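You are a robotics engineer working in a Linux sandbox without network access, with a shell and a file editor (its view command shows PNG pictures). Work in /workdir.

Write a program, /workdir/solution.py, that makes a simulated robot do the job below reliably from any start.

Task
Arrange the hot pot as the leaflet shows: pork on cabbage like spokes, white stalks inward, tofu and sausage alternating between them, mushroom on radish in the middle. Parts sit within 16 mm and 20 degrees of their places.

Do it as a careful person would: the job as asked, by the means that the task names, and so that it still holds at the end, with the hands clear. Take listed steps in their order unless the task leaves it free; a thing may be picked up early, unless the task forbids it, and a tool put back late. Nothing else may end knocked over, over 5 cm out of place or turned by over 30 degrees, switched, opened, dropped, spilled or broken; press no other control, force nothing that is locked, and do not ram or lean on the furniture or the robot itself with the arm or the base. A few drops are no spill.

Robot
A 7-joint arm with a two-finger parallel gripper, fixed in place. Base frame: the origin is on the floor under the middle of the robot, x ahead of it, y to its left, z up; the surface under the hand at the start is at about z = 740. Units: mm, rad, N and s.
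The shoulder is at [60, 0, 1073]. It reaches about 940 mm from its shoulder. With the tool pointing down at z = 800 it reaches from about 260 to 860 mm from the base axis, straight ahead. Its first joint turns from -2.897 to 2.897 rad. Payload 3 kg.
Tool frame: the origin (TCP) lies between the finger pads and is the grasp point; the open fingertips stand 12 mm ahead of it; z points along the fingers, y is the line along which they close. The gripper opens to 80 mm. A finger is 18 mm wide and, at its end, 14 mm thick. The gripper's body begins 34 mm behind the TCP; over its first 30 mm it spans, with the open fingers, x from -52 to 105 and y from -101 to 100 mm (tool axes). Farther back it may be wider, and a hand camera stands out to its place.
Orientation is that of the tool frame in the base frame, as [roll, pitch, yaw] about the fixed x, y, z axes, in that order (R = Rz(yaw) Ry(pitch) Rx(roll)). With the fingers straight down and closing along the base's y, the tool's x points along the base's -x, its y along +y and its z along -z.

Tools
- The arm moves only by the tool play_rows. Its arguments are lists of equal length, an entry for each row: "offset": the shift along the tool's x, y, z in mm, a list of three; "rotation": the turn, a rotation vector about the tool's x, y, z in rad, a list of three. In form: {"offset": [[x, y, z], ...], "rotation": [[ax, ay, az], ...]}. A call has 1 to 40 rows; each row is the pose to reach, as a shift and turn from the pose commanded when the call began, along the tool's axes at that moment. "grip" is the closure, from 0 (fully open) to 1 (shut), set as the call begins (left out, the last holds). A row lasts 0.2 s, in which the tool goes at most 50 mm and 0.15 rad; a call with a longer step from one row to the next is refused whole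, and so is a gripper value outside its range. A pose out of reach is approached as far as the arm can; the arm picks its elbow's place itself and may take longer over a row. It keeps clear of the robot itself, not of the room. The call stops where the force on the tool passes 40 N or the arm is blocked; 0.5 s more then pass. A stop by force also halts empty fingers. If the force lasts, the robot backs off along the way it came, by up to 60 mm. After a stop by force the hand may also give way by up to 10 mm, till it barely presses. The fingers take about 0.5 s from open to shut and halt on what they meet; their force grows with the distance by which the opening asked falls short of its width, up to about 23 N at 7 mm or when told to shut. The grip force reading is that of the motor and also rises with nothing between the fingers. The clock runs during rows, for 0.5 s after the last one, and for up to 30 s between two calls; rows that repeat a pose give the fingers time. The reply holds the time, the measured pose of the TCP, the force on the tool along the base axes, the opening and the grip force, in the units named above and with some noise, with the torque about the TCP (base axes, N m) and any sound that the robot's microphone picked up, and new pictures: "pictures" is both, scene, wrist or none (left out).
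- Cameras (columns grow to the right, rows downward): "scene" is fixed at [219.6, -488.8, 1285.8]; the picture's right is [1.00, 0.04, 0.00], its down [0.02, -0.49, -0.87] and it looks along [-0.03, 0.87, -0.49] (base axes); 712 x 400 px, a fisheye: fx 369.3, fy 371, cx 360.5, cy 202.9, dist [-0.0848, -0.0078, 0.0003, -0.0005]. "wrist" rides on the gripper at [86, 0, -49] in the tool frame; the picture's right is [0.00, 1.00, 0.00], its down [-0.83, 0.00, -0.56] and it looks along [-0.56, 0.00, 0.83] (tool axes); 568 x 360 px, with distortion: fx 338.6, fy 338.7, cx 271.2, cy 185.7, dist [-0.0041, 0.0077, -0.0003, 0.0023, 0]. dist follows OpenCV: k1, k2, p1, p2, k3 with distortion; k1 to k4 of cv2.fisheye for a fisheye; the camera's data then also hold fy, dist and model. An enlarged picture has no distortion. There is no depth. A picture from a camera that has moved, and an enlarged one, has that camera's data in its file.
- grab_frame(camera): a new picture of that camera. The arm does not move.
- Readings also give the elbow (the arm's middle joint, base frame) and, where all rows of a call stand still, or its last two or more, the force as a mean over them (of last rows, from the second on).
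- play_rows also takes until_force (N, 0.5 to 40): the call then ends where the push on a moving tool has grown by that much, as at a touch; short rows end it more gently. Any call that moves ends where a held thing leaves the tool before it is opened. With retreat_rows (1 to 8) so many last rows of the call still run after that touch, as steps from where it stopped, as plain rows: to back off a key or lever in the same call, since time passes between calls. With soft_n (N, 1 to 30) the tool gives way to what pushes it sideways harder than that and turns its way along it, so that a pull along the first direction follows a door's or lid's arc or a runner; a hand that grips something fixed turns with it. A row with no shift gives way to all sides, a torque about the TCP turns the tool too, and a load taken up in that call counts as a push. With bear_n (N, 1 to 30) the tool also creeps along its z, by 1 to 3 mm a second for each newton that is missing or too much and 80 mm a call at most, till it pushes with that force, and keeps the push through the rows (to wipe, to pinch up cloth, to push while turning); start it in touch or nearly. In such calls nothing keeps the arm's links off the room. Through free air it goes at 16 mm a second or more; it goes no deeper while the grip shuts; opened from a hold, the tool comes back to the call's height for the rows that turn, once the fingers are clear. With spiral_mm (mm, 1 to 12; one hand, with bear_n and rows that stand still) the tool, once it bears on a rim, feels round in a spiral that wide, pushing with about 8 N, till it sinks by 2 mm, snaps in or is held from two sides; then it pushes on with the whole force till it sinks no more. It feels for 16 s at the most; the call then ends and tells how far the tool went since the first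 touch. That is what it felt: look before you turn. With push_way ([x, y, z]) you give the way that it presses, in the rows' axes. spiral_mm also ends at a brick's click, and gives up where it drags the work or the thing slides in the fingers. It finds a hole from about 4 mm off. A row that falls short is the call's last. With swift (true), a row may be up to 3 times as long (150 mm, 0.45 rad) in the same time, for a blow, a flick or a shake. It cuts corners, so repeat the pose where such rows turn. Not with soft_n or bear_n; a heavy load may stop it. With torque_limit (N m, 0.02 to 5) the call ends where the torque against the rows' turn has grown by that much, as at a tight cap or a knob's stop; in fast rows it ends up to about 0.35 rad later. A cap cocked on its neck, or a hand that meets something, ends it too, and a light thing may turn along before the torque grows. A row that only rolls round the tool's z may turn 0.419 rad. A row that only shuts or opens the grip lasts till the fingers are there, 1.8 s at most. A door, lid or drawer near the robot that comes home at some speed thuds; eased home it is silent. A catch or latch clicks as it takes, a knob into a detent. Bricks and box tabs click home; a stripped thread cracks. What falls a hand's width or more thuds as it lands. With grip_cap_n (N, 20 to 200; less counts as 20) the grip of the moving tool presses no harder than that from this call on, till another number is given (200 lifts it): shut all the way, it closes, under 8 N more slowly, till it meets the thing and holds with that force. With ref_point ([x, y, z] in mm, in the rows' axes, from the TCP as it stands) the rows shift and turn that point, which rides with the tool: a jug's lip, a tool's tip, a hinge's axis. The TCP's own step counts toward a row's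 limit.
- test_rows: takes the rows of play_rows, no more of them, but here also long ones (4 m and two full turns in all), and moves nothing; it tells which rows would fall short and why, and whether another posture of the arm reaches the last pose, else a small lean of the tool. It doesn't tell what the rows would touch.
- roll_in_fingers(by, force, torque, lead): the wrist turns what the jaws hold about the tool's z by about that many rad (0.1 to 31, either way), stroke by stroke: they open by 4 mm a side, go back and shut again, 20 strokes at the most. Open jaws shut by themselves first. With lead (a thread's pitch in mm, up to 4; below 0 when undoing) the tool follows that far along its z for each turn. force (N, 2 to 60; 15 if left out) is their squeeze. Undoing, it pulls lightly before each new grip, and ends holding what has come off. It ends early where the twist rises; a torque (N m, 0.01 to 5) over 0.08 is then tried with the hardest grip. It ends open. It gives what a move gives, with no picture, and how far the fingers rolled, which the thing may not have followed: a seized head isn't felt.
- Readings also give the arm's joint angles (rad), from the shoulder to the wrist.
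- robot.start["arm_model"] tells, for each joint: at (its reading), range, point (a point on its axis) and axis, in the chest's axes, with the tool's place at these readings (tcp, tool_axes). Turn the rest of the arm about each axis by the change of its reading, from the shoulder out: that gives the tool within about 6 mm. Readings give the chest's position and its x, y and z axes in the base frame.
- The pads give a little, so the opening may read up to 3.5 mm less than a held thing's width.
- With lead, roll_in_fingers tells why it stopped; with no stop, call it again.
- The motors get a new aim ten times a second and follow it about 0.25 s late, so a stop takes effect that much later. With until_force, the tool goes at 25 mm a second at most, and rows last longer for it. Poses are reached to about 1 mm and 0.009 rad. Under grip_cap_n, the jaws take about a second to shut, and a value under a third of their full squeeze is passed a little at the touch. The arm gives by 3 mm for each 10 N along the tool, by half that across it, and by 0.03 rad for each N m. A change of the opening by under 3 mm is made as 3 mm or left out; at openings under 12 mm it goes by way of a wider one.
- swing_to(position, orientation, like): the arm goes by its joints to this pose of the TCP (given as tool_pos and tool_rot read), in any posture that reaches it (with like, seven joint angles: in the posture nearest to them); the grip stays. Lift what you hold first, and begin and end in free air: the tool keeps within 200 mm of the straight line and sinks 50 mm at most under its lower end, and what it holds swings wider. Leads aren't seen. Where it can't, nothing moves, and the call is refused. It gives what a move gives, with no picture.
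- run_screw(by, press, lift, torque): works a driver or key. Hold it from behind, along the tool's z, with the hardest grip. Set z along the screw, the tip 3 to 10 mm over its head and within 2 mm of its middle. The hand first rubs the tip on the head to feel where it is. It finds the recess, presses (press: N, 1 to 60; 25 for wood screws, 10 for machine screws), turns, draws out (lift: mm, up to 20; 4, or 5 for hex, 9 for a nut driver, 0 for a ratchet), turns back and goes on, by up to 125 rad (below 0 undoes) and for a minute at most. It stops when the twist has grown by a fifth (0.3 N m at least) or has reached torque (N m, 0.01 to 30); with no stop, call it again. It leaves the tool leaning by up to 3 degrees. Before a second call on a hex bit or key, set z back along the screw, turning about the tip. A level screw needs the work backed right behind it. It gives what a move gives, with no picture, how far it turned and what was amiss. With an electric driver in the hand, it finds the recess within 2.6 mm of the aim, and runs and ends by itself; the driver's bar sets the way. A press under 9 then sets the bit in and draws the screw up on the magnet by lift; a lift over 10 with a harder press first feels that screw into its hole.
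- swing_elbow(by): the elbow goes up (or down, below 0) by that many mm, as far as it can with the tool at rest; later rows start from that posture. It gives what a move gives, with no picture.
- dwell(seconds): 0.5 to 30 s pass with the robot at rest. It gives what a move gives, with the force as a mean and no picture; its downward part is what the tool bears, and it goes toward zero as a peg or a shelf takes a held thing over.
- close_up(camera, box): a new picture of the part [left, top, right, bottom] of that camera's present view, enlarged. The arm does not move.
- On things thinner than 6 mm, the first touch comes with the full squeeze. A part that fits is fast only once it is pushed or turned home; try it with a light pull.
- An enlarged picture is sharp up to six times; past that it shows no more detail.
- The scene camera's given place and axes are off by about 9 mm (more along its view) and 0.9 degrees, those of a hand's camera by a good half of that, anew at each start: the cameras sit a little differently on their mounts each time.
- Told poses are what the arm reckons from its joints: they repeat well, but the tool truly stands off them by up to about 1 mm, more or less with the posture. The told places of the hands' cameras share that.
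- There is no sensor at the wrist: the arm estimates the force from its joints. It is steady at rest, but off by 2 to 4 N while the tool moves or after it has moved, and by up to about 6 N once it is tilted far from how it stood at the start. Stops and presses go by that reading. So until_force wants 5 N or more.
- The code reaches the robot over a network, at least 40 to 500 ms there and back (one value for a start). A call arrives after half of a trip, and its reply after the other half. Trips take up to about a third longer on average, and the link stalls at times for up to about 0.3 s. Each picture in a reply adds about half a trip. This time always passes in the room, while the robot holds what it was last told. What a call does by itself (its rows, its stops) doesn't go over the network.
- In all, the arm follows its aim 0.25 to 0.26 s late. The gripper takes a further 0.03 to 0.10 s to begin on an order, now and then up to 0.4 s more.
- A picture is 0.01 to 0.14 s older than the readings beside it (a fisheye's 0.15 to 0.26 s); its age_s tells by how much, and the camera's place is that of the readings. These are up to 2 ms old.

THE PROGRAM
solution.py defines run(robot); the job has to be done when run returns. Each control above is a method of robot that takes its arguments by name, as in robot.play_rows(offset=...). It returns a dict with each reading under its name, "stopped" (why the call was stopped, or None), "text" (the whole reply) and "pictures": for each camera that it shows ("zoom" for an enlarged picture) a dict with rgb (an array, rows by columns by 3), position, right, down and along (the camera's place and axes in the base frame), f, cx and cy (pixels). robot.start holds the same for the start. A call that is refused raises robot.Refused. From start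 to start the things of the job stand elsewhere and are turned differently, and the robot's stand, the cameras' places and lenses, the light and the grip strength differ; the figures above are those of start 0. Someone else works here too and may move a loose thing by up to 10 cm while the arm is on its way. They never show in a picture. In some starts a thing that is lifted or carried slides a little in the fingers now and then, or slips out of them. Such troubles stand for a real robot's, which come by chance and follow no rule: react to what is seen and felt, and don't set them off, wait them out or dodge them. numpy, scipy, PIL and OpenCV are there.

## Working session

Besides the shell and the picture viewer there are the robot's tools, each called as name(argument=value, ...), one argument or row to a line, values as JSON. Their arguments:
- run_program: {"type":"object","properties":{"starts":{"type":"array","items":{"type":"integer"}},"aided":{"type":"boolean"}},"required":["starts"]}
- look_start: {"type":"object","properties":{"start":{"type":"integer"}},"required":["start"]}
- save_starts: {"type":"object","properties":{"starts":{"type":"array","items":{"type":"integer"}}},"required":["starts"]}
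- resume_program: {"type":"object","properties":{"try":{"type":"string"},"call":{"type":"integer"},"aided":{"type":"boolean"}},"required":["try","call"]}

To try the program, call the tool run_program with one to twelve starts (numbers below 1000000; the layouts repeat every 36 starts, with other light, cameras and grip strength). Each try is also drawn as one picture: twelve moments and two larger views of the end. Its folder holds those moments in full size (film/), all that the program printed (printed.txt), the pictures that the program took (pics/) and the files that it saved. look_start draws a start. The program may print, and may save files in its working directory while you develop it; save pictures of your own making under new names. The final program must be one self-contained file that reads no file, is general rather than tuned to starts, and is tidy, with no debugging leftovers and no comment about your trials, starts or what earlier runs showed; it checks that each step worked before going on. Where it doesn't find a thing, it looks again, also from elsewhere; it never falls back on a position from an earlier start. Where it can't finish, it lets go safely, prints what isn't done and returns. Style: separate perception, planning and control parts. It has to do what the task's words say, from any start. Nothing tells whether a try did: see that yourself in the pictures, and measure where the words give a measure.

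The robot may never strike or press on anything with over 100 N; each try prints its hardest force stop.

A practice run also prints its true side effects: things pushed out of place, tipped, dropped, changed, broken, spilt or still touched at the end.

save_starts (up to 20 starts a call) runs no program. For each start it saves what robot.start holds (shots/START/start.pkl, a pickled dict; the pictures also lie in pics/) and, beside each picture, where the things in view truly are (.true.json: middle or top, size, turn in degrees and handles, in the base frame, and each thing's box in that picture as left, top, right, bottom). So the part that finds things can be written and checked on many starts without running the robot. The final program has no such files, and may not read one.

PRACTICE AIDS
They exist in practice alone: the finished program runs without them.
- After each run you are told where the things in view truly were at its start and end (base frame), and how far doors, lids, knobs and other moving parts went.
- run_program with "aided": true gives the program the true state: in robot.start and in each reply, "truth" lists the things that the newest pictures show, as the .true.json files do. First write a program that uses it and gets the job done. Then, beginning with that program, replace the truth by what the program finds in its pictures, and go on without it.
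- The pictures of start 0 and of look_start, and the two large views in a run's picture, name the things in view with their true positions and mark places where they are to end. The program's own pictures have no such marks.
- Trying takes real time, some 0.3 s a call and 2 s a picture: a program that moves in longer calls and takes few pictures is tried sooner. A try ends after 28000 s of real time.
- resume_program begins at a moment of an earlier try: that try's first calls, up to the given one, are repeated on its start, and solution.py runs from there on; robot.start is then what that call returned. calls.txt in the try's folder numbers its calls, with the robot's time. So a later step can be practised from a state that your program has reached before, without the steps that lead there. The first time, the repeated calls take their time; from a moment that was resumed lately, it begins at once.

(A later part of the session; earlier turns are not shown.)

```bash
cd /workdir; cat src/f_control.py src/a_head.py
```

```text
# ======================================================================================================
# Control
# ======================================================================================================

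LIGHT_PUSH = (2.3, 6.5)


class Setback(Exception):
    """A step did not work out."""


def pose_gap(pose, others):
    """By how many mm the hand at one pose is off other poses."""
    marks = [(0, 0, 0), (40, 0, 0), (0, 40, 0)]
    return np.linalg.norm(apply(pose, marks) - apply(others, marks), axis=-1).max(axis=-1)


class Arm:
    """Moves the hand, works the fingers and takes pictures, and checks each time what came of it."""

    def __init__(self, robot):
        self.robot, self.reading = robot, robot.start
        self.mount = None
        self.asked = 80.0
        self.way_out = UP

    @property
    def pose(self):
        return tool_pose(self.reading)

    @property
    def squeezes(self):
        return self.reading["gripper_force"] > 0.5

    @property
    def elbow_sags(self):
        return abs(self.reading["joint angles"][2]) > 0.9

    def call(self, control, **arguments):
        try:
            self.reading = control(**arguments)
        except self.robot.Refused as refusal:
            raise Setback(f"a move was refused ({refusal})") from None

    def rows(self, poses):
        steps = np.linalg.inv(self.pose) @ poses
        turns = [np.zeros(3)]
        for vector in Rotation.from_matrix(steps[:, :3, :3]).as_rotvec():
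            alike = vector + np.outer((0, -2 * np.pi, 2 * np.pi), unit(vector))
            turns.append(alike[np.linalg.norm(alike - turns[-1], axis=1).argmin()])
        return {"offset": steps[:, :3, 3].tolist(), "rotation": np.array(turns[1:]).tolist()}

    def can_follow(self, route):
        try:
            return "would fall short" not in self.robot.test_rows(**self.rows(trail([self.pose, *route], 130, 0.6)))
        except self.robot.Refused:
            return False

    def play(self, route, step, **options):
        """Plays a route until it ends or something stops it. Returns the poses that are left."""
        poses = trail([self.pose, *route], step, 0.13)
        for first in range(0, len(poses), 20):
            batch = poses[first:first + 20]
            self.call(self.robot.play_rows, **self.rows(batch), **options)
            misses = pose_gap(self.pose, batch)
            if self.reading["stopped"] or misses[-1] > 15:
                return list(poses[first + misses.argmin():])
        return []

    def follow(self, route, opening=None, step=40, slack=10, check=None, **options):
        """Goes along a route, setting the fingers on the way. Where a load stirs, it is checked before going on."""
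        goal = route[-1]
        if opening is not None and opening != self.asked:
            self.asked, options["grip"] = opening, 1 - opening / 80
        for _ in range(10):
            route = self.play(route, step, **options)
            if not route or "left the tool" not in (self.reading["stopped"] or ""):
                break
            if check:
                check()
        if pose_gap(self.pose, goal) > slack:
            raise Setback(f"the hand ended {pose_gap(self.pose, goal):.0f} mm short ({self.reading['stopped']})")

    def descend(self, pose, way_out, slack, check=None):
        """Comes down to a pose slowly, and stops at a touch."""
        self.way_out = way_out
        self.follow([shifted(pose, 22 * way_out)], step=5, slack=8, check=check, until_force=7)
        self.follow([pose], step=3, slack=slack, check=check, until_force=7)

    def drag(self, pose, shift):
        """Feels down to about a pose, and shifts the hand in short steps, bearing lightly. Returns how far it got."""
        self.descend(shifted(pose, 3 * UP), UP, slack=3)
        idle, gone = self.reading["ft_force"][2], 0.0
        while gone < 1 and self.pose[2, 3] > pose[2, 3] - 8:
            push = self.reading["ft_force"][2] - idle
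            if push < LIGHT_PUSH[0] or push > LIGHT_PUSH[1]:
                step = UP * (-0.8 if push < LIGHT_PUSH[0] else 0.8)
            else:
                step = 5 * unit(shift)
                gone += 5 / np.linalg.norm(shift)
            if self.play([shifted(self.pose, step)], 3, until_force=9) or self.pose[2, 3] > pose[2, 3] + 8:
                break
        return shift * gone

    def rise(self, check=None):
        """Goes back up the way the hand came down."""
        if self.pose[2, 3] < CARRY_Z - 10:
            self.follow([raised(self.pose, CARRY_Z, self.way_out)], step=15, check=check)

    def stand(self, **options):
        self.call(self.robot.play_rows, offset=[[0, 0, 0]], rotation=[[0, 0, 0]], **options)

    def set_fingers(self, opening, **options):
        self.asked = opening
        self.stand(grip=1 - opening / 80, **options)
        if self.reading["stopped"] or not (self.squeezes or abs(self.reading["finger_gap"] - opening) < 1):
            self.stand()

    def lift_elbow(self):
        """Moves near the base let the elbow sink to one side. Undoing that needs free air all round."""
        self.call(self.robot.swing_to, position=self.reading["tool_pos"], orientation=self.reading["tool_rot"],
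                  like=[float(azimuth(self.pose[:3, 3])), 0, 0, 2.1, 0, 1, 0])

    def view(self):
        self.stand(pictures="wrist")
        view = View(self.reading["pictures"]["wrist"], self.pose, self.reading["finger_gap"])
        if self.mount is not None:
            view.correct(self.mount)
            view.mask_fingers()
        return view
"""Arranges a hot pot as its leaflet shows, working from the wrist camera alone.

The parts of this file are: geometry, what is known beforehand, perception, planning, control and the job itself.
Lengths are in mm, angles in rad, and poses are 4 x 4 matrices in the base frame.
"""
import contextlib
import functools
import itertools
from collections import Counter
from dataclasses import dataclass, replace

import cv2
import numpy as np
from scipy import ndimage
from scipy.spatial import ConvexHull
from scipy.spatial.transform import Rotation


# ======================================================================================================
# Geometry
# ======================================================================================================

UP = np.array([0.0, 0.0, 1.0])


def turn(vector):
    """The rotation about a vector, by its length."""
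    return Rotation.from_rotvec(vector).as_matrix()


def spin(angle):
    """The rotation about the vertical."""
    return turn(np.multiply.outer(angle, UP))


def pose_of(position=(0, 0, 0), rotation=np.eye(3)):
    position, rotation = np.asarray(position, float), np.asarray(rotation, float)
    pose = np.zeros(np.broadcast_shapes(position.shape[:-1], rotation.shape[:-2]) + (4, 4))
    pose[..., :3, :3], pose[..., :3, 3], pose[..., 3, 3] = rotation, position, 1
    return pose


def apply(pose, points):
    return np.asarray(points, float) @ np.swapaxes(pose[..., :3, :3], -1, -2) + pose[..., None, :3, 3]


def shifted(pose, offset):
    return pose_of(pose[..., :3, 3] + offset, pose[..., :3, :3])


def raised(pose, z, way=UP):
    """A pose moved along a way until it is at least at a height."""
    return shifted(pose, way * np.maximum(z - pose[..., 2, 3:], 0) / way[..., 2:])


def wrapped(angle, period=2 * np.pi):
    return (angle + period / 2) % period - period / 2


def heading(pose):
    return np.arctan2(pose[..., 1, 0], pose[..., 0, 0])


def unit(vectors):
    return vectors / np.maximum(np.linalg.norm(vectors, axis=-1, keepdims=True), 1e-9)


def apart(a, b):
    """The distance between two points, seen from above."""
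    return np.linalg.norm(a[..., :2] - b[..., :2], axis=-1)


def angle_between(a, b):
    return np.arctan2(np.linalg.norm(np.cross(a, b), axis=-1), np.sum(a * b, axis=-1))


def circle(radius, count):
    angles = np.arange(count) * 2 * np.pi / count
    return radius * np.column_stack([np.cos(angles), np.sin(angles)])


def rectangle(left, right, half_width, step):
    corners = np.array([(left, -half_width), (right, -half_width), (right, half_width), (left, half_width)], float)
    return np.vstack([np.linspace(a, b, int(np.ceil(apart(a, b) / step)), endpoint=False)
                      for a, b in zip(corners, np.roll(corners, -1, axis=0))])


def mirrored(half_outline):
    return [(x, side * y) for x, y in half_outline for side in (1, -1)]


def layers(*outlines_at_heights):
    """The points of flat outlines, each given with its height."""
    return np.array([(x, y, z) for outline, z in outlines_at_heights for x, y in outline], float)


class Solid:
    """A convex body, given by its corners. It keeps its edges as short segments, and points spread over its top."""

    def __init__(self, corners, step=4.0):
        self.corners = np.asarray(corners, float)
        self.size = np.ptp(self.corners, axis=0)
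        self.radius = np.linalg.norm(self.corners, axis=1).max()
        hull = ConvexHull(self.corners)
        self.planes, face_of = np.unique(hull.equations.round(5) + 0.0, axis=0, return_inverse=True)
        middles, spans, sides = [], [], []
        for triangle, neighbours in enumerate(hull.neighbors):
            for opposite, other in enumerate(neighbours):
                if face_of[triangle] < face_of[other]:
                    a, b = self.corners[np.delete(hull.simplices[triangle], opposite)]
                    count = int(np.ceil(np.linalg.norm(b - a) / step))
                    middles += [a + (b - a) * (k + 0.5) / count for k in range(count)]
                    spans += [(b - a) / count] * count
                    sides += [(face_of[triangle], face_of[other])] * count
        self.middles, self.spans, self.sides = np.array(middles), np.array(spans), np.array(sides)
        self.sharp = angle_between(*self.planes[self.sides.T, :3]) > 1.0
        upper = self.planes[self.planes[:, 2] > 0.5]
        spread = (np.outer(np.arange(90), (0.7549, 0.5698)) % 1 - 0.5) * self.size[:2] * 0.9
        heights = -(spread @ upper[:, :2].T + upper[:, 3]) / upper[:, 2]
        top = np.column_stack([spread, heights.min(axis=1, initial=999)])
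        self.top = top[self.distance(np.eye(4), top * (1.1, 1.1, 0)) < 0]

    @classmethod
    def prism(cls, outline, height, step=4.0):
        return cls(layers((outline, -height / 2), (outline, height / 2)), step)

    @classmethod
    def box(cls, x, y, z, step=4.0):
        return cls.prism(mirrored([(-x / 2, y / 2), (x / 2, y / 2)]), z, step)

    def depth(self, rotations):
        """How far the body's lowest point lies under its middle."""
        return -(rotations[..., 2, :3] @ self.corners.T).min(axis=-1)

    def distance(self, pose, points):
        """How far the points are outside the body at this pose, at the least; negative inside."""
        normals = self.planes[:, :3] @ pose[:3, :3].T
        return (points @ normals.T + (self.planes[:, 3] - normals @ pose[:3, 3])).max(axis=-1)


# ======================================================================================================
# What is known beforehand: the things, the leaflet's plan and the hand
# ======================================================================================================

TABLE_Z = 740.0
POT_RADIUS, POT_RIM_Z = 148.9, 791.0
POT_FLOOR_RADIUS, POT_FLOOR_Z = 134.5, 746.0
HANDLE_LINE = np.array([(155, 33, 787), (171, 29, 787), (176, 23, 787), (176, 0, 787)], float)
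HANDLE = Solid(layers(*[(mirrored([(147, 39), (181, 33)]), z) for z in (42, 52)]))
BOARD, BOARD_COLOURS = Solid.box(235, 300, 12, step=10), ("brown", "teal")
LEAFLET = Solid(layers((mirrored([(-210, 96), (210, 96)]), 0), (mirrored([(-210, 1), (210, 1)]), 265)), step=12)


@dataclass(frozen=True, eq=False)
class Kind:
    name: str
    solid: Solid
    count: int
    symmetry: int      # like positions in a full turn about its own z; 0 for round things
    least: float       # the least quality of a fit that is believed
    grips: tuple       # for a grip along each of its axes: openings that hold it unharmed, the gentlest first
    taper: float = 0   # how much wider it gets with each mm along its x
    blends: str = ""   # the surface that it is hard to see on
    cap: float = 20    # the limit of the grip force; under a limit the jaws close slowly and do not overshoot
    frail: int = -1    # the axis along which a grip holds badly and may crush it


CABBAGE = Kind("cabbage", Solid.prism(mirrored(
    [(-39, 9), (-35, 14), (-28, 16.5), (-10, 18.7), (24, 21), (33, 18), (39, 10)]), 16),
    6, 1, 0.55, ((), (34.5,), ()), taper=0.125)
PORK = Kind("pork", Solid.prism(mirrored(
    [(-30.7, 8), (-29.2, 13), (-24, 15.3), (24, 15.3), (29.2, 13), (30.7, 8)]), 12),
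    6, 1, 0.5, ((57, 55.5), (31,), ()), blends="brown", cap=200, frail=1)
TOFU = Kind("tofu", Solid.box(31.2, 31.2, 24), 3, 4, 0.55, ((29,), (29,), (22,)), blends="wood")
SAUSAGE = Kind("sausage", Solid.prism(circle(16.2, 20), 20, step=6),
               3, 0, 0.45, ((29.3,), (29.3,), (17.7,)), blends="brown")
RADISH = Kind("radish", Solid.prism(circle(28, 24), 18, step=8), 1, 0, 0.52, ((51.5,), (51.5,), (15.5,)))
MUSHROOM = Kind("mushroom", Solid(layers(
    (circle(20, 16), -9.5), (circle(22, 16), -4), (circle(17.5, 16), 4), (circle(8, 16), 9)), step=9),
    1, 0, 0.33, ((37.8,), (37.8,), ()), blends="brown")
KINDS = (CABBAGE, PORK, RADISH, MUSHROOM, TOFU, SAUSAGE)


@dataclass(frozen=True, eq=False)
class Place:
    """Where the leaflet wants a piece: so far from the pot's middle, so many degrees from a handle."""
    kind: Kind
    radius: float
    degrees: float
    base: "Place" = None

    def pose(self, pot):
        floor = POT_FLOOR_Z - TABLE_Z + (self.base.kind.solid.size[2] if self.base else 0)
        return (pot @ pose_of(rotation=spin(np.radians(self.degrees)))
                @ pose_of((self.radius, 0, floor + self.kind.solid.size[2] / 2)))

    def __str__(self):
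        return f"{self.kind.name} at {self.degrees} degrees" if self.radius else f"{self.kind.name} in the middle"


# The leaflet's steps in their order. Within a step, the places farthest from where the pieces lie come first.
MIDDLE = Place(RADISH, 0, 0)
SPOKES = [Place(CABBAGE, 87, degrees) for degrees in (0, 300, 60, 240, 120, 180)]
PLACES = [MIDDLE, *SPOKES,
          *[Place(SAUSAGE, 105, degrees) for degrees in (210, 90, 330)],
          *[Place(TOFU, 105, degrees) for degrees in (150, 270, 30)],
          Place(MUSHROOM, 0, 0, MIDDLE), *[Place(PORK, 83, spoke.degrees, spoke) for spoke in SPOKES[::-1]]]

# Colours as (redness, blueness, log brightness) against the counter's wood, each with its spread.
COLOURS = {
    "wood": [((0.0, 0.0, -0.05), (0.1, 0.09, 0.22)), ((-0.1, -0.1, -0.65), (0.14, 0.14, 0.35))],
    "teal": [((-1.4, 0.84, -0.4), (0.2, 0.16, 0.25)), ((-1.25, 0.65, -1.1), (0.25, 0.22, 0.4))],
    "brown": [((0.25, 0.06, -0.8), (0.14, 0.14, 0.25)), ((0.35, -0.1, -1.3), (0.16, 0.15, 0.25))],
    "pot": [((-0.71, 0.6, -0.75), (0.13, 0.11, 0.22)), ((-0.45, 0.38, -1.45), (0.2, 0.15, 0.3))],
    "cabbage": [((-0.3, 0.35, 0.05), (0.15, 0.18, 0.18)), ((-0.5, -0.35, 0.0), (0.16, 0.2, 0.25)),
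                ((-0.95, -0.7, -0.1), (0.22, 0.25, 0.3)), ((-0.95, -0.5, -0.9), (0.25, 0.3, 0.35))],
    "pork": [((-0.05, 0.26, -0.05), (0.12, 0.09, 0.22)), ((0.26, 0.2, -0.25), (0.13, 0.1, 0.2)),
             ((0.6, 0.15, -0.4), (0.15, 0.1, 0.25)), ((0.6, -0.35, -0.9), (0.22, 0.2, 0.3))],
    "tofu": [((-0.26, 0.3, 0.0), (0.09, 0.09, 0.2)), ((-0.5, 0.2, -0.6), (0.18, 0.11, 0.3)),
             ((-0.28, 0.54, 0.2), (0.15, 0.09, 0.12))],
    "sausage": [((0.12, 0.45, -0.8), (0.22, 0.14, 0.3)), ((0.3, 0.1, -1.5), (0.22, 0.18, 0.3))],
    "radish": [((-0.35, 0.62, 0.17), (0.14, 0.18, 0.15)), ((-0.5, 0.1, -0.45), (0.15, 0.2, 0.3))],
    "mushroom": [((0.75, -0.15, -1.0), (0.17, 0.16, 0.25)), ((1.0, -0.42, -1.55), (0.17, 0.16, 0.3))],
}
SURFACES = ("wood", "teal", "brown", "pot")

# Corners of one finger's two parts, in the tool frame with the jaws shut.
FINGER_PARTS = (layers((itertools.product((-7, 7), (0, 15)), 11.5), (itertools.product((-9, 9), (0, 15.5)), 7),
                       (itertools.product((-9, 9), (0, 16)), -8)),
                layers((itertools.product((-10, 10), (1, 17)), -7), (itertools.product((-11, 11), (3, 32)), -34)))
# Points of the open finger that the camera sees innermost and topmost.
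FINGER_MARKS = np.array([(-7, 40, 10), (7.4, 47, 10)])
# Points on one finger, on its pad and on the rest of the hand and wrist, for keeping them clear of things.
FINGER = layers(*[((rectangle(-1, 1, 1, 0.7) + (0, 1)) * (wide, thick / 2), z)
                  for z, wide, thick in [(12, 8, 14), (8, 9, 15), (3, 9, 15), (-2, 9, 15), (-7, 9, 15),
                                         (-12, 10, 19), (-17, 10, 22), (-23, 11, 26), (-29, 11, 28)]])
PAD = np.array([(x, 0, z) for x in np.linspace(-7, 7, 5) for z in np.linspace(-6, 11, 12)])
HAND = layers((rectangle(-20, 20, 101, 6), -34), (rectangle(-25, 25, 101, 30), -112),
              *[(mirrored(itertools.product((-23, 23), (55, 101))), z) for z in range(-41, -100, -7)],
              (rectangle(75, 110, 24, 6), -50), (rectangle(25, 112, 24, 12), -90),
              *[(mirrored([(111, 24)]), z) for z in range(-56, -90, -6)],
              (rectangle(-52, -30, 16, 6), -43), (rectangle(-52, -30, 16, 12), -87),
              *[(mirrored([(-52, 16)]), z) for z in range(-49, -87, -6)],
              (circle(88, 12), -130), (circle(55, 8), -160), (circle(55, 8), -190), (circle(55, 8), -250))
CAMERA_PLACE, CAMERA_SLANT = np.array([86.0, 0.0, -49.0]), 0.596
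SHOULDER = np.array([60.0, 0.0, 1073.0])
WRIST_BACK, WRIST_OFFSET, WRIST_MIDDLE = 207.0, 88.0, np.pi / 4
```

```bash
cd /workdir; ls runs | tail -40; cat dev/lg.sh; cat dev/wrap.py; cat dev/pk.py; cat dev/pl3.py
```

```text
030_start51
031_start51
032_start8
033_start11
034_start51
034_start54
034_start55
034_start72
034_start73
034_start74
034_start76
034_start77
034_start80
034_start81
034_start82
034_start83
035_start108
035_start109
035_start110
035_start111
035_start112
035_start115
035_start117
035_start118
035_start119
035_start123
035_start124
035_start126
036_start113
036_start114
036_start116
036_start120
036_start121
036_start122
036_start125
036_start127
036_start128
036_start129
036_start145
036_start88
#!/bin/bash
# lg.sh run from to : compact log
awk -v a=${2:-0} -v b=${3:-99999} '$1+0>=a && $1+0<=b' /workdir/runs/$1/log.txt | grep -v "fingers \|  down\|elbow" | sed 's/ play 7.5 0.2//; s/degrees //; s/ call .*//; s/; the commanded.*//; s/  */ /g' | awk '/no move/{n++; next} {if(n) printf "   nomove x%d\n", n; n=0; print}' | cut -c1-${W:-150}


# ---- development logging
import pickle as _pk, sys as _sys, time as _time, traceback as _tb
_LOG = open('log.txt', 'w', buffering=1); _V = []; _ST = {}
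def _l(*a): print('%6.1f' % _ST['cook'].arm.reading['time_s'] if 'cook' in _ST else '', *a, file=_LOG)
np.set_printoptions(suppress=True, precision=1, linewidth=200)
def _p(p): return '%s(%.0f,%.0f,%.0f y%.0f t%.0f q%.2f)' % (p.kind.name[:3], *p.centre, np.degrees(heading(p.pose)), np.degrees(p.tilt), p.quality)
def _hook(cls, name, after, before=None):
    f = getattr(cls, name)
    def g(self, *a, **k):
        b = before(self, *a, **k) if before else None
        try: r = f(self, *a, **k)
        except Setback as e:
            if not getattr(e, 'told', 0): e.told = 1; _l('SETBACK', name, e)
            raise
        except Exception as e:
            if not getattr(e, 'told', 0): e.told = 1; _l('ERROR', _tb.format_exc())
            raise
        after(self, r, b, *a, **k); return r
    setattr(cls, name, g)
def _snap():
    S = _ST['cook'].scene
    return None if S is None else [(p.kind.name, p.pose.copy(), p.quality, p.seen_closely) for p in S.pieces]
class _Spy:
    def __init__(s, r): s._r = r
    def __getattr__(s, n):
        f = getattr(s._r, n)
        if n in ('start', 'Refused'): return f
        def g(**k):
            _ST['calls'] = _ST.get('calls', 0) + 1
            r = f(**k); _ST['reply'] = r
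            if n == 'test_rows' and 'would fall short' in r: _l('  test_rows no:', str(r['would fall short'])[:200])
            if n in ('play_rows', 'swing_to') and r['stopped']: _l('  STOPPED', r['stopped'], r['ft_force'])
            if n in ('play_rows', 'swing_to') and 'sound' in r['text']: _l('  SOUND', [x for x in r['text'].split('\n') if 'sound' in x])
            if n == 'swing_to': _l('  elbow', r['joint angles'])
            return r
        return g
def _view(self, v, b):
    r = _ST['reply']; v.n = len(_V)
    _V.append(dict(pic={k: x for k, x in r['pictures']['wrist'].items() if k != 'rgb'}, jpg=cv2.imencode('.png', r['pictures']['wrist']['rgb'])[1], tool=v.tool, gap=v.gap, truth=r.get('truth'), pieces=_snap(), by=_sys._getframe(2).f_code.co_name, call=_ST['calls'], move=_ST.get('move')))
_hook(Arm, 'view', _view)
_hook(Arm, 'set_fingers', lambda s, r, b, w, **k: _l('  fingers %.1f -> %.1f %.1fN' % (w, s.reading['finger_gap'], s.reading['gripper_force'])))
_hook(Arm, 'descend', lambda s, r, b, p, *a, **k: _l('  down', (s.pose - p)[:3, 3], 'F', s.reading['ft_force'], 'grip', s.reading['finger_gap'], s.reading['gripper_force'], 'q3 %.1f' % s.reading['joint angles'][2]))
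_hook(Arm, 'follow', lambda *a, **k: None)
def _upd(s, r, b, views, around, reach, wanted=None):
    out = []
    for p in s.scene.pieces:
        if p not in b: out.append('+' + _p(p))
        elif p is wanted or np.linalg.norm(p.centre - b[p][:3, 3]) > 3 or angle_between(p.pose[:3, 2], b[p][:3, 2]) > .2: out.append(('*' if p is wanted else '~') + _p(p) + 'd%.0f' % np.linalg.norm(p.centre - b[p][:3, 3]))
    out += ['-' + _p(p) for p in b if p not in s.scene.pieces]
    _l('  look', [v.n for v in views], *out)
_hook(Finder, 'update', _upd, lambda s, *a, **k: {p: p.pose.copy() for p in s.scene.pieces})
_hook(Finder, 'refine', lambda s, r, b, p, vs: np.linalg.norm(r) > 2 and _l('  refine', vs[-1].n, r))
_hook(Finder, 'in_hand', lambda s, r, b, k, v, g: r is g or _l('  IN HAND', v.n, None if r is None else (np.linalg.inv(r) - np.linalg.inv(g))[:3, 3], _ST['cook'].arm.reading['gripper_force']))
_hook(Cook, 'survey', lambda s, r, b: _l('bearings', s.arm.mount[:3], s.arm.mount[3:] * 57.3, s.scene.pot[:2, 3], round(np.degrees(heading(s.scene.pot)), 1), *map(_p, s.scene.pieces)))
_hook(Cook, 'fill', lambda *a: None, lambda s, place: _l('FILL', place, 'try', s.tries[place], 'call', _ST['calls'], 'cpu %.0f' % _time.process_time()))
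_hook(Cook, 'search', lambda *a: None, lambda s: _l('SEARCH', [k.name for k in KINDS if s.scene.lacking(k)]))
def _ch(s, r, b, p, goal):
    if r is None: return _l('  no move', _p(p), 'play', goal.play, goal.tilt)
    m = r[0]; _ST['move'] = (p.kind.name, m.grasp.copy(), m.put.copy()); T = m.put @ np.linalg.inv(m.grasp)
    _l('  move' + ' ASIDE' * (goal.play == 10), 'g', m.grasp[:3, 3], 'op %.0f lean %.0f/%.0f tw %.1f/%.1f' % (m.opening, np.degrees(np.linalg.norm(lean_of(m.pick))), np.degrees(np.linalg.norm(lean_of(m.put))), twist_of(m.pick), twist_of(m.put)), 'to', T[:3, 3], 'r %.0f' % apart(m.pick[:3, 3], SHOULDER))
_hook(Cook, 'choose', _ch)
for _n in ('take', 'bring', 'look', 'watch_pot', 'watch_pieces', 'check_load', 'step'): _hook(Cook, _n, lambda *a, **k: None)
_init = Cook.__init__
def _i(s, robot): _init(s, robot); _ST['cook'] = s
Cook.__init__ = _i
_run = run
def run(robot):
    try: _run(_Spy(robot))
    except Exception: _tb.print_exc(); _l(_tb.format_exc())
    c = _ST['cook']; S = c.scene
    if S is not None:
        _l('END cpu %.0f' % _time.process_time(), *map(_p, S.pieces))
        _pk.dump(dict(views=_V, mount=c.arm.mount, palette=c.finder.palette.__dict__, scene={k: x for k, x in S.__dict__.items() if k not in ('pieces', 'doubted')}, end=_snap()), open('log.pkl', 'wb'))
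    else: _pk.dump(dict(views=_V), open('log.pkl', 'wb'))
_hook(Cook, 'bring_back', lambda *a: None, lambda *a: _l('  BRING BACK'))
_hook(Cook, 'take_away', lambda *a: None, lambda s, p, *a: _l('  CLEAR', _p(p)))
def _pr(s, r, b, p, sh): _l('  drag', sh, r, (s.pose - p)[:3, 3], 'F', s.reading['ft_force'])
_hook(Arm, 'drag', _pr)
_hook(Cook, 'draw', lambda s, r, b, p, sh: _l('  DRAW', r, b, sh), lambda s, p, sh: _p(p))
_hook(Cook, 'loosen', lambda *a: None, lambda s, p: _l('  LOOSEN', _p(p), p.times_stuck))
import glob,re,sys
# pork grips: all=1 lists each
for d in sorted(glob.glob('runs/'+sys.argv[1])):
    try: L=open(d+'/log.txt').read().split('\n')
    except: continue
    for i,l in enumerate(L):
        if ' move' in l and ' g [' in l:
            prev=[x for x in L[max(0,i-4):i] if re.search(r'\*[a-z]{3}\(',x)]
            if not prev or '*'+sys.argv[2] not in prev[-1]: continue
            seg=[]
            for x in L[i+1:i+24]:
                if ' look' in x: break
                m=re.search(r'fingers (\S+) -> (\S+) (\S+)N',x)
                if m and (not seg or float(m.group(1)) in (31,30,57,55.5) or seg==['!']): seg.append('%s>%s:%s'%m.groups())
                if 'left the tool' in x: seg.append('!')
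                if 'IN HAND' in x: seg.append('H'+re.sub(' +',' ',x.split('IN HAND')[1]))
                if 'SETBACK' in x: seg.append('SB:'+x.split('SETBACK')[1].strip()[-16:])
            s=' '.join(seg)
            if len(sys.argv)>3 or 'SB' in s or '31.0>' in s or '55.5>' in s: print(d[9:],l.split()[0],re.search(r'\*[a-z]{3}\S* \S+ (\S+)',prev[-1]).group(1),re.sub(' +',' ',re.search(r'g (\[.*?\])',l).group(1)),re.search(r'lean (\S+)',l).group(1),s)
from pl import *
def job(c):
    R,S,PL,p,place,goal=setup(c);oth=S.besides(p);d=np.degrees;t0=time.time()
    out=f'{c[0][9:]} {c[1]:.0f} @{c[3]} t{d(p.tilt):.0f} r{apart(p.centre,SHOULDER):.0f}'
    for g in (goal,PL.goal_aside(p)):
        m=next((m for m in itertools.islice(PL.moves(p,g),25) if PL.finish(p.kind,m,g,oth)),None)
        if m is None: out+=' | none';continue
        T=m.put@np.linalg.inv(m.grasp);tips=apply(m.grasp,[(0,31,12),(0,-31,12)])[:,2]+6
        out+=f' | g{m.grasp[:3,3].round(1)} tips{tips.round(1)} op{m.opening:.0f} lean {d(np.linalg.norm(lean_of(m.pick))):.0f}/{d(np.linalg.norm(lean_of(m.put))):.0f} tilt {d(angle_between(T[:3,2],UP)):.0f} tw {twist_of(m.pick):.1f}/{twist_of(m.put):.1f}'
        break
    rem=PL.remedies(p)[:2]
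    out+=' | '+' '.join(('own' if a is p else a.kind.name)+str(s[:2].round(0))+'t%.0f'%d(S.settled(a.moved(s),oth).tilt) for a,s in rem)
    return out+' %.0fs'%(time.time()-t0)
if __name__=='__main__':
    C=[c for c in cases(sys.argv[1]) if abs(c[5][0])>5 or len(sys.argv)>2]
    with Pool(2) as pool:
        for o in pool.imap(job,C): print(re.sub(' +',' ',o),flush=True)
```

```bash
cd /workdir; cat src/c_scene.py
```

```text
ON_SIDE = turn([np.pi / 2, 0, 0])


@dataclass(eq=False)
class Piece:
    """A piece of food: where it is believed to be, how well that is borne out, and what was tried with it."""
    kind: Kind
    pose: np.ndarray
    quality: float = 0.0
    seen_closely: bool = False
    setbacks: int = 0
    alarms: int = 0
    times_aside: int = 0
    times_drawn: int = 0
    times_stuck: int = 0
    failed_at: tuple = ()  # poses of the hand that did not work out with this piece

    @property
    def centre(self):
        return self.pose[:3, 3]

    @property
    def tilt(self):
        return angle_between(self.pose[:3, 2], UP)

    @property
    def lie(self):
        """The turn that takes the piece from upright to the face that it lies on."""
        sides = ON_SIDE @ spin(np.arange(20) * np.pi / 10)[::5 if self.kind.symmetry else 1]
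        return sides[(sides[:, 2] @ self.pose[2, :3]).argmax()] if self.tilt > 1 else np.eye(3)

    @property
    def on_edge(self):
        """Whether it stands on a narrow side, and is of a kind that can't be carried like that."""
        return self.tilt > 1 and not self.kind.grips[2]

    def gap_to(self, other):
        return self.kind.solid.distance(self.pose, apply(other.pose, other.kind.solid.middles)).min()

    def moved(self, shift):
        return replace(self, pose=shifted(self.pose, shift))


class Scene:
    """Where everything is. The pot's frame stands on the counter: x along the handles, y away from the robot."""

    def __init__(self, pot, borders):
        self.pot, self.counter, self.borders = pot, pot, borders
        self.boards, self.leaflet, self.pieces = [], None, []
        self.doubted = []
        self.lost_at = pot[:3, 3]

    def move_pot(self, pot):
        """Takes a new pose of the pot. If it has moved, so has what lies in it."""
        if apart(pot[:3, 3], self.pot[:3, 3]) > 4 or angle_between(pot[:3, 0], self.pot[:3, 0]) > 0.05:
            for piece in filter(self.in_pot, self.pieces):
                piece.pose = pot @ np.linalg.inv(self.pot) @ piece.pose
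        self.pot = pot

    def in_pot(self, piece):
        return apart(piece.centre, self.pot[:3, 3]) < POT_RADIUS

    def besides(self, piece):
        return [other for other in self.pieces if other is not piece]

    def lacking(self, kind):
        """How many pieces of a kind are still to be found. A faint one that can't be taken may not be a real one."""
        real = [piece for piece in self.pieces if piece.setbacks < 5 or piece.quality > kind.least + 0.25]
        return max(kind.count - sum(piece.kind is kind for piece in real), 0)

    @property
    def incomplete(self):
        return any(map(self.lacking, KINDS))

    def forget(self, piece):
        self.pieces.remove(piece)
        self.lost_at = piece.centre

    def doubt(self, piece):
        piece.seen_closely = False
        self.doubted.append(piece)

    def lying_on(self, piece):
        above = apply(piece.pose, piece.kind.solid.top) + 5 * UP
        return [other for other in self.besides(piece) if other.centre[2] > piece.centre[2] + 5
                and other.kind.solid.distance(other.pose, above).min() < 0]

    def fixtures(self):
        return [(HANDLE, self.pot), (HANDLE, self.pot @ pose_of(rotation=spin(np.pi))), (LEAFLET, self.leaflet),
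                *[(BOARD, board) for board in self.boards]]

    def handles(self):
        return apply(self.pot, [(165, 0, 0), (-165, 0, 0)])

    def pot_panels(self):
        """The pot's wall as flat panels, each with two corners at the rim between two at the foot."""
        foot = apply(self.pot, layers((circle(POT_FLOOR_RADIUS + 2, 36), 0)))
        rim = apply(self.pot, layers((circle(POT_RADIUS, 36), POT_RIM_Z - TABLE_Z)))
        return np.stack([foot, rim, np.roll(rim, 1, axis=0), np.roll(foot, 1, axis=0)], axis=1)

    def inside_counter(self, points):
        return np.min([offset - points @ normal for normal, offset in self.borders.values()], axis=0)

    def pot_distance(self, points):
        radius, z = np.linalg.norm(points[..., :2] - self.pot[:2, 3], axis=-1), points[..., 2]
        foot = np.array([POT_FLOOR_RADIUS + 2, POT_FLOOR_Z - 2])
        wall = np.array([POT_RADIUS - 1.5, POT_RIM_Z - 2]) - foot
        share = np.clip(((radius - foot[0]) * wall[0] + (z - foot[1]) * wall[1]) / (wall @ wall), 0, 1)
        to_wall = np.hypot(radius - foot[0] - share * wall[0], z - foot[1] - share * wall[1]) - 2
        return np.minimum(to_wall, np.maximum(z - POT_FLOOR_Z, radius - foot[0]))

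    def distance(self, points, pieces=(), horizon=30):
        """How far each point is from the nearest thing, if that is within the horizon; negative inside it."""
        flat = points.reshape(-1, 3)
        low, high = flat.min(axis=0) - horizon, flat.max(axis=0) + horizon
        normal, offset = self.borders["wall"]
        nearest = np.minimum(self.pot_distance(points), points[..., 2] - TABLE_Z)
        nearest = np.minimum(np.minimum(nearest, offset - points @ normal), horizon)
        for solid, pose in self.fixtures() + [(piece.kind.solid, piece.pose) for piece in pieces]:
            corners = apply(pose, solid.corners)
            first, last = corners.min(axis=0), corners.max(axis=0)
            if (first < high).all() and (last > low).all():
                near = ((points > first - horizon) & (points < last + horizon)).all(axis=-1)
                nearest[near] = np.minimum(nearest[near], solid.distance(pose, points[near]))
        return nearest

    def floor_under(self, point, pieces):
        """The height of whatever lies under a point."""
        column = np.array([(*point[:2], z) for z in np.arange(TABLE_Z, TABLE_Z + 45)])
        return column[self.distance(column, pieces) <= 0.1, 2].max()

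    def lowered(self, piece, pose):
        """The pose that a piece comes to when it is let go in another."""
        rest = self.floor_under(pose[:3, 3], self.besides(piece)) + piece.kind.solid.depth(pose)
        return shifted(pose, UP * min(rest + 1 - pose[2, 3], 0))

    def settled(self, piece, others):
        """A leaning piece as it lies once it has sunk flat, if there is nothing left for it to lean on."""
        solid = piece.kind.solid
        z = self.floor_under(piece.centre, others) + solid.size[2] / 2
        flat = pose_of([*piece.centre[:2], z], spin(heading(piece.pose)))
        rests = piece.tilt < 1 and max(self.unrest(solid, flat[None], others)) < 1.5
        return replace(piece, pose=flat) if rests else piece

    def unrest(self, solid, poses, pieces):
        """By how many mm each pose sinks into other things, and by how many it lacks support on some side."""
        points = apply(poses, solid.middles)
        gaps = self.distance(points, pieces, horizon=10)
        outward = (points[..., :2] - poses[:, None, :2, 3]) @ circle(1, 8).T
        support = np.where(outward > -2, gaps[..., None], 10).min(axis=1).max(axis=1)
        return np.maximum(-gaps.min(axis=1), 0), np.maximum(support, 0)


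def plan_grid(frame, x_range, y_range, z, grain):
    """A level grid of points at a height, along the axes of a frame."""
    x, y = np.meshgrid(np.arange(*x_range, grain), np.arange(*y_range, grain))
    return np.dstack([np.dstack([x, y]) @ frame[:2, :2].T + frame[:2, 3], np.full(x.shape, float(z))])


def merged(views, images, points, masks=None):
    """The mean of the views' images at these points, steep near views counting most, and the weight of it."""
    total = weight = 0
    for view, image, mask in zip(views, images, masks or [view.valid for view in views]):
        ray = view.eye - points
        share = view.sample(np.float32(mask), points) * (ray[..., 2] * 400 / (ray ** 2).sum(axis=-1)) ** 4
        total, weight = total + share * view.sample(np.float32(image), points), weight + share
    return np.float32(total / (weight + 1e-9)), weight


def spot_pot(view):
    """The middle of the pot, as a dark disc on the bright counter, or None."""
    points = plan_grid(pose_of(view.eye), (-700, 700), (-700, 700), POT_RIM_Z, 4)
    grey = view.rgb.mean(axis=2)
    seen = view.sample(np.float32(view.valid), points)
    bright = view.sample(np.float32(ramp(grey / np.percentile(grey, 90), 0.45, 0.7)), points) * seen
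    radius = np.hypot(*np.mgrid[-45:46, -45:46]) * 4
    means, shares = [], []
    for low, high in ((POT_RADIUS + 4, POT_RADIUS + 22), (POT_RADIUS - 22, POT_RADIUS - 4)):
        ring = np.float32((low < radius) & (radius < high))
        shares.append(cv2.filter2D(seen, -1, ring / ring.sum()))
        means.append(cv2.filter2D(bright, -1, ring / ring.sum()) / (shares[-1] + 1e-3))
    score = (means[0] - means[1]) * ramp(np.minimum(*shares), 0.2, 0.6)
    return points.reshape(-1, 3)[score.argmax(), :2] if score.max() > 0.5 else None


def rim_pixels(view, centre, width):
    """The pixels where the dark pot ends, sought within this width of the expected rim."""
    radii = POT_RADIUS + np.arange(-width - 4, width + 4.1, 0.25)
    flat = centre + circle(1, 180)[:, None] * radii[:, None]
    points = np.dstack([flat, np.full(flat.shape[:2], POT_RIM_Z)])
    rise = ndimage.gaussian_filter1d(view.sample(view.rgb.astype(np.float32).mean(axis=2), points), 4, order=1)
    rows, peak = np.arange(len(rise)), rise[:, 16:-16].argmax(axis=1) + 16
    seen = (view.sample(view.valid, points) > 0).all(axis=1)
    good = seen & (rise[rows, peak] > 2) & (peak > 16) & (peak < len(radii) - 17)
    return view.project(points[rows, peak][good])


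def rim_misses(view, pixels, centre):
    return np.linalg.norm(view.onto_plane(pixels, POT_RIM_Z) - centre, axis=1) - POT_RADIUS


def finger_marks(views):
    """The innermost column and the top row of each open fingertip in the picture."""
    still = np.percentile([view.rgb.mean(axis=2) for view in views], 80, axis=0)
    top, half = len(still) * 2 // 3, still.shape[1] * 2
    still = cv2.resize(still[top:], None, fx=4, fy=4)
    labels = ndimage.label(still < 0.55 * np.percentile(still, 2) + 0.45 * np.median(still))[0]
    marks = []
    for side, part in ((-1, labels[:, :half]), (1, labels[:, half:])):
        rows, columns = np.nonzero(labels == np.bincount(part.ravel(), minlength=2)[1:].argmax() + 1)
        middle = columns[rows <= rows.min() + 6].mean()
        tip = rows[abs(columns - middle) < 10].min(initial=rows.max())
        marks += [side * (side * columns).min() - side / 2, tip - 0.5]
    return (np.array(marks) + 0.5) / 4 - 0.5 + [0, top, 0, top]


def robust_steps(misses, values, guess, spread, scale, rounds=5):
    """Gauss-Newton steps on misses(values) -> (outlier-prone, trusted), with a prior around the guess."""
    for _ in range(rounds):
        loose, firm = misses(values)
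        now = np.concatenate([loose, firm])
        slopes = np.column_stack([(np.concatenate(misses(values + step)) - now) / step.sum()
                                  for step in np.diag(np.minimum(spread, 10) / 100)])
        weights = np.concatenate([1 / 16 / (1 + (loose / scale) ** 2), np.ones(len(firm))])
        values = values - np.linalg.solve(slopes.T @ (slopes * weights[:, None]) + np.diag(spread ** -2.0),
                                          slopes.T @ (weights * now) + (values - guess) / spread ** 2)
    return values


def calibrate(views, others, centre):
    """How the camera truly sits on the hand, from the fingertips and from the pot's rim seen from all round.

    Returns that correction and the pot's middle, or None if the views do not agree."""
    marks = finger_marks(views + others)
    points = apply(views[0].tool, np.vstack([FINGER_MARKS * (1, -1, 1), FINGER_MARKS]))

    def misses(x):
        for view in views:
            view.correct(x)
        return (np.concatenate([rim_misses(view, pixels, x[6:]) for view, pixels in zip(views, rims)]),
                views[0].project(points)[[0, 1, 2, 3], [0, 1, 0, 1]] - marks)

    values = guess = np.concatenate([np.zeros(6), centre])
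    for width, scale in ((18, 4), (7, 1), (4, 0.5), (3, 0.4)):
        for view in views:
            view.correct(values)
        rims = [rim_pixels(view, values[6:], width) for view in views]
        values = robust_steps(misses, values, guess, np.array([6, 6, 8, 0.009, 0.009, 0.009, 1e3, 1e3]), scale)
    rim, fingers = misses(values)
    if (abs(rim) < 1).sum() < 70 * len(views) or abs(fingers).max() > 3:
        return None
    return values[:6], values[6:]


def pot_pose(views, palette, centre):
    """The pot's frame, from its golden handles."""
    line = np.vstack([np.linspace(a, b, 8) for a, b in zip(HANDLE_LINE, HANDLE_LINE[1:])])
    line = np.vstack([line * (x, y, 1) for x in (1, -1) for y in (1, -1)])
    yaws = np.arctan2(centre[1], centre[0]) + np.radians(np.arange(-180, 0, 0.5))
    points = apply(pose_of([*centre, 0], spin(yaws)), line)
    score = 0
    for view in views:
        red, blue = palette.features(view.rgb.astype(np.float32))
        gold = np.float32(ramp(-blue, 0.25, 0.7) * ramp(red, -0.5, -0.2) * view.valid)
        score = score + view.sample(blur(gold, 1.5), points).mean(axis=1)
    return pose_of([*centre, TABLE_Z], spin(yaws[ndimage.gaussian_filter1d(score, 3, mode="wrap").argmax()]))


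def find_border(views, pot, angle, offsets, span):
    """The straight line where the counter's wood ends, in the given direction from the pot."""
    woods = [likeness(v, "wood") * 0.5 + ramp(v.rgb[..., 1] / np.percentile(v.rgb[..., 1], 90), 0.3, 0.7) * 0.5
             for v in views]
    best = (-np.inf, None)
    for skew in np.radians(np.arange(-9, 10)):
        frame = pot @ pose_of(rotation=spin(angle + skew))
        wood, weight = merged(views, woods, plan_grid(frame, offsets, span, TABLE_Z, 3))
        seen = np.minimum(weight[:, :-3], weight[:, 3:]) > 0.01
        drop = ((wood[:, :-3] - wood[:, 3:]) * seen).mean(axis=0)
        offset = offsets[0] + 3 * drop.argmax() + 4.5
        best = max(best, (drop.max(), (frame[:3, 0], frame[:3, 0] @ frame[:3, 3] + offset)), key=lambda b: b[0])
    return best[1]


def fit_upright(solid, views, chances, guess, spread, rng):
    """The pose of a large thing that stands on the counter."""
    patches = [Patch(view, chance, view.valid, guess[:3, 3], solid.radius + 90, 2.0)
               for view, chance in zip(views, chances)]

    def poses(x):
        return guess @ pose_of(x * (1, 1, 0), spin(x[..., 2]))

    def score(x):
        return sum(patch.match(solid, poses(x))[0] for patch in patches)

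    starts = rng.uniform(-1, 1, (400, 3)) * spread
    return poses(evolve(score, starts[np.argsort(-score(starts))[:30]], 25, rng)[0])


def facing_views(views, point, count):
    return sorted(views, key=lambda view: angle_between(point - view.eye, view.camera[:3, 2]))[:count]


def find_borders(views, pot):
    """The counter's borders, each as its outward normal and its offset along it."""
    return {"wall": find_border(views, pot, 0, (500, 760), (-200, 300)),
            "front": find_border(views, pot, -np.pi / 2, (165, 360), (-500, 500)),
            "end": find_border(views, pot, np.pi, (500, 760), (-300, 200))}


def find_board(views, scene, colour, rng):
    points = plan_grid(scene.counter, (-700, 700), (-300, 300), TABLE_Z + BOARD.size[2], 4)
    chances = [likeness(view, colour) + (colour == "brown") * likeness(view, "sausage") for view in views]
    image = merged(views, chances, points)[0] * (scene.inside_counter(points) > 0)
    middle = points.reshape(-1, 3)[cv2.blur(image, tuple((BOARD.size[:2] / 4).astype(int))).argmax()]
    near = [views.index(view) for view in facing_views(views, middle, 3)]
    guess = pose_of(middle - UP * BOARD.size[2] / 2, scene.counter[:3, :3])
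    return fit_upright(BOARD, [views[k] for k in near], [chances[k] for k in near], guess, (20, 20, 0.25), rng)


def find_leaflet(views, scene, rng):
    guess = scene.counter @ pose_of((0, 315, 0))
    near = facing_views(views, guess[:3, 3], 5)
    return fit_upright(LEAFLET, near, [1 - likeness(view, "wood") for view in near], guess, (80, 60, 0.3), rng)
```

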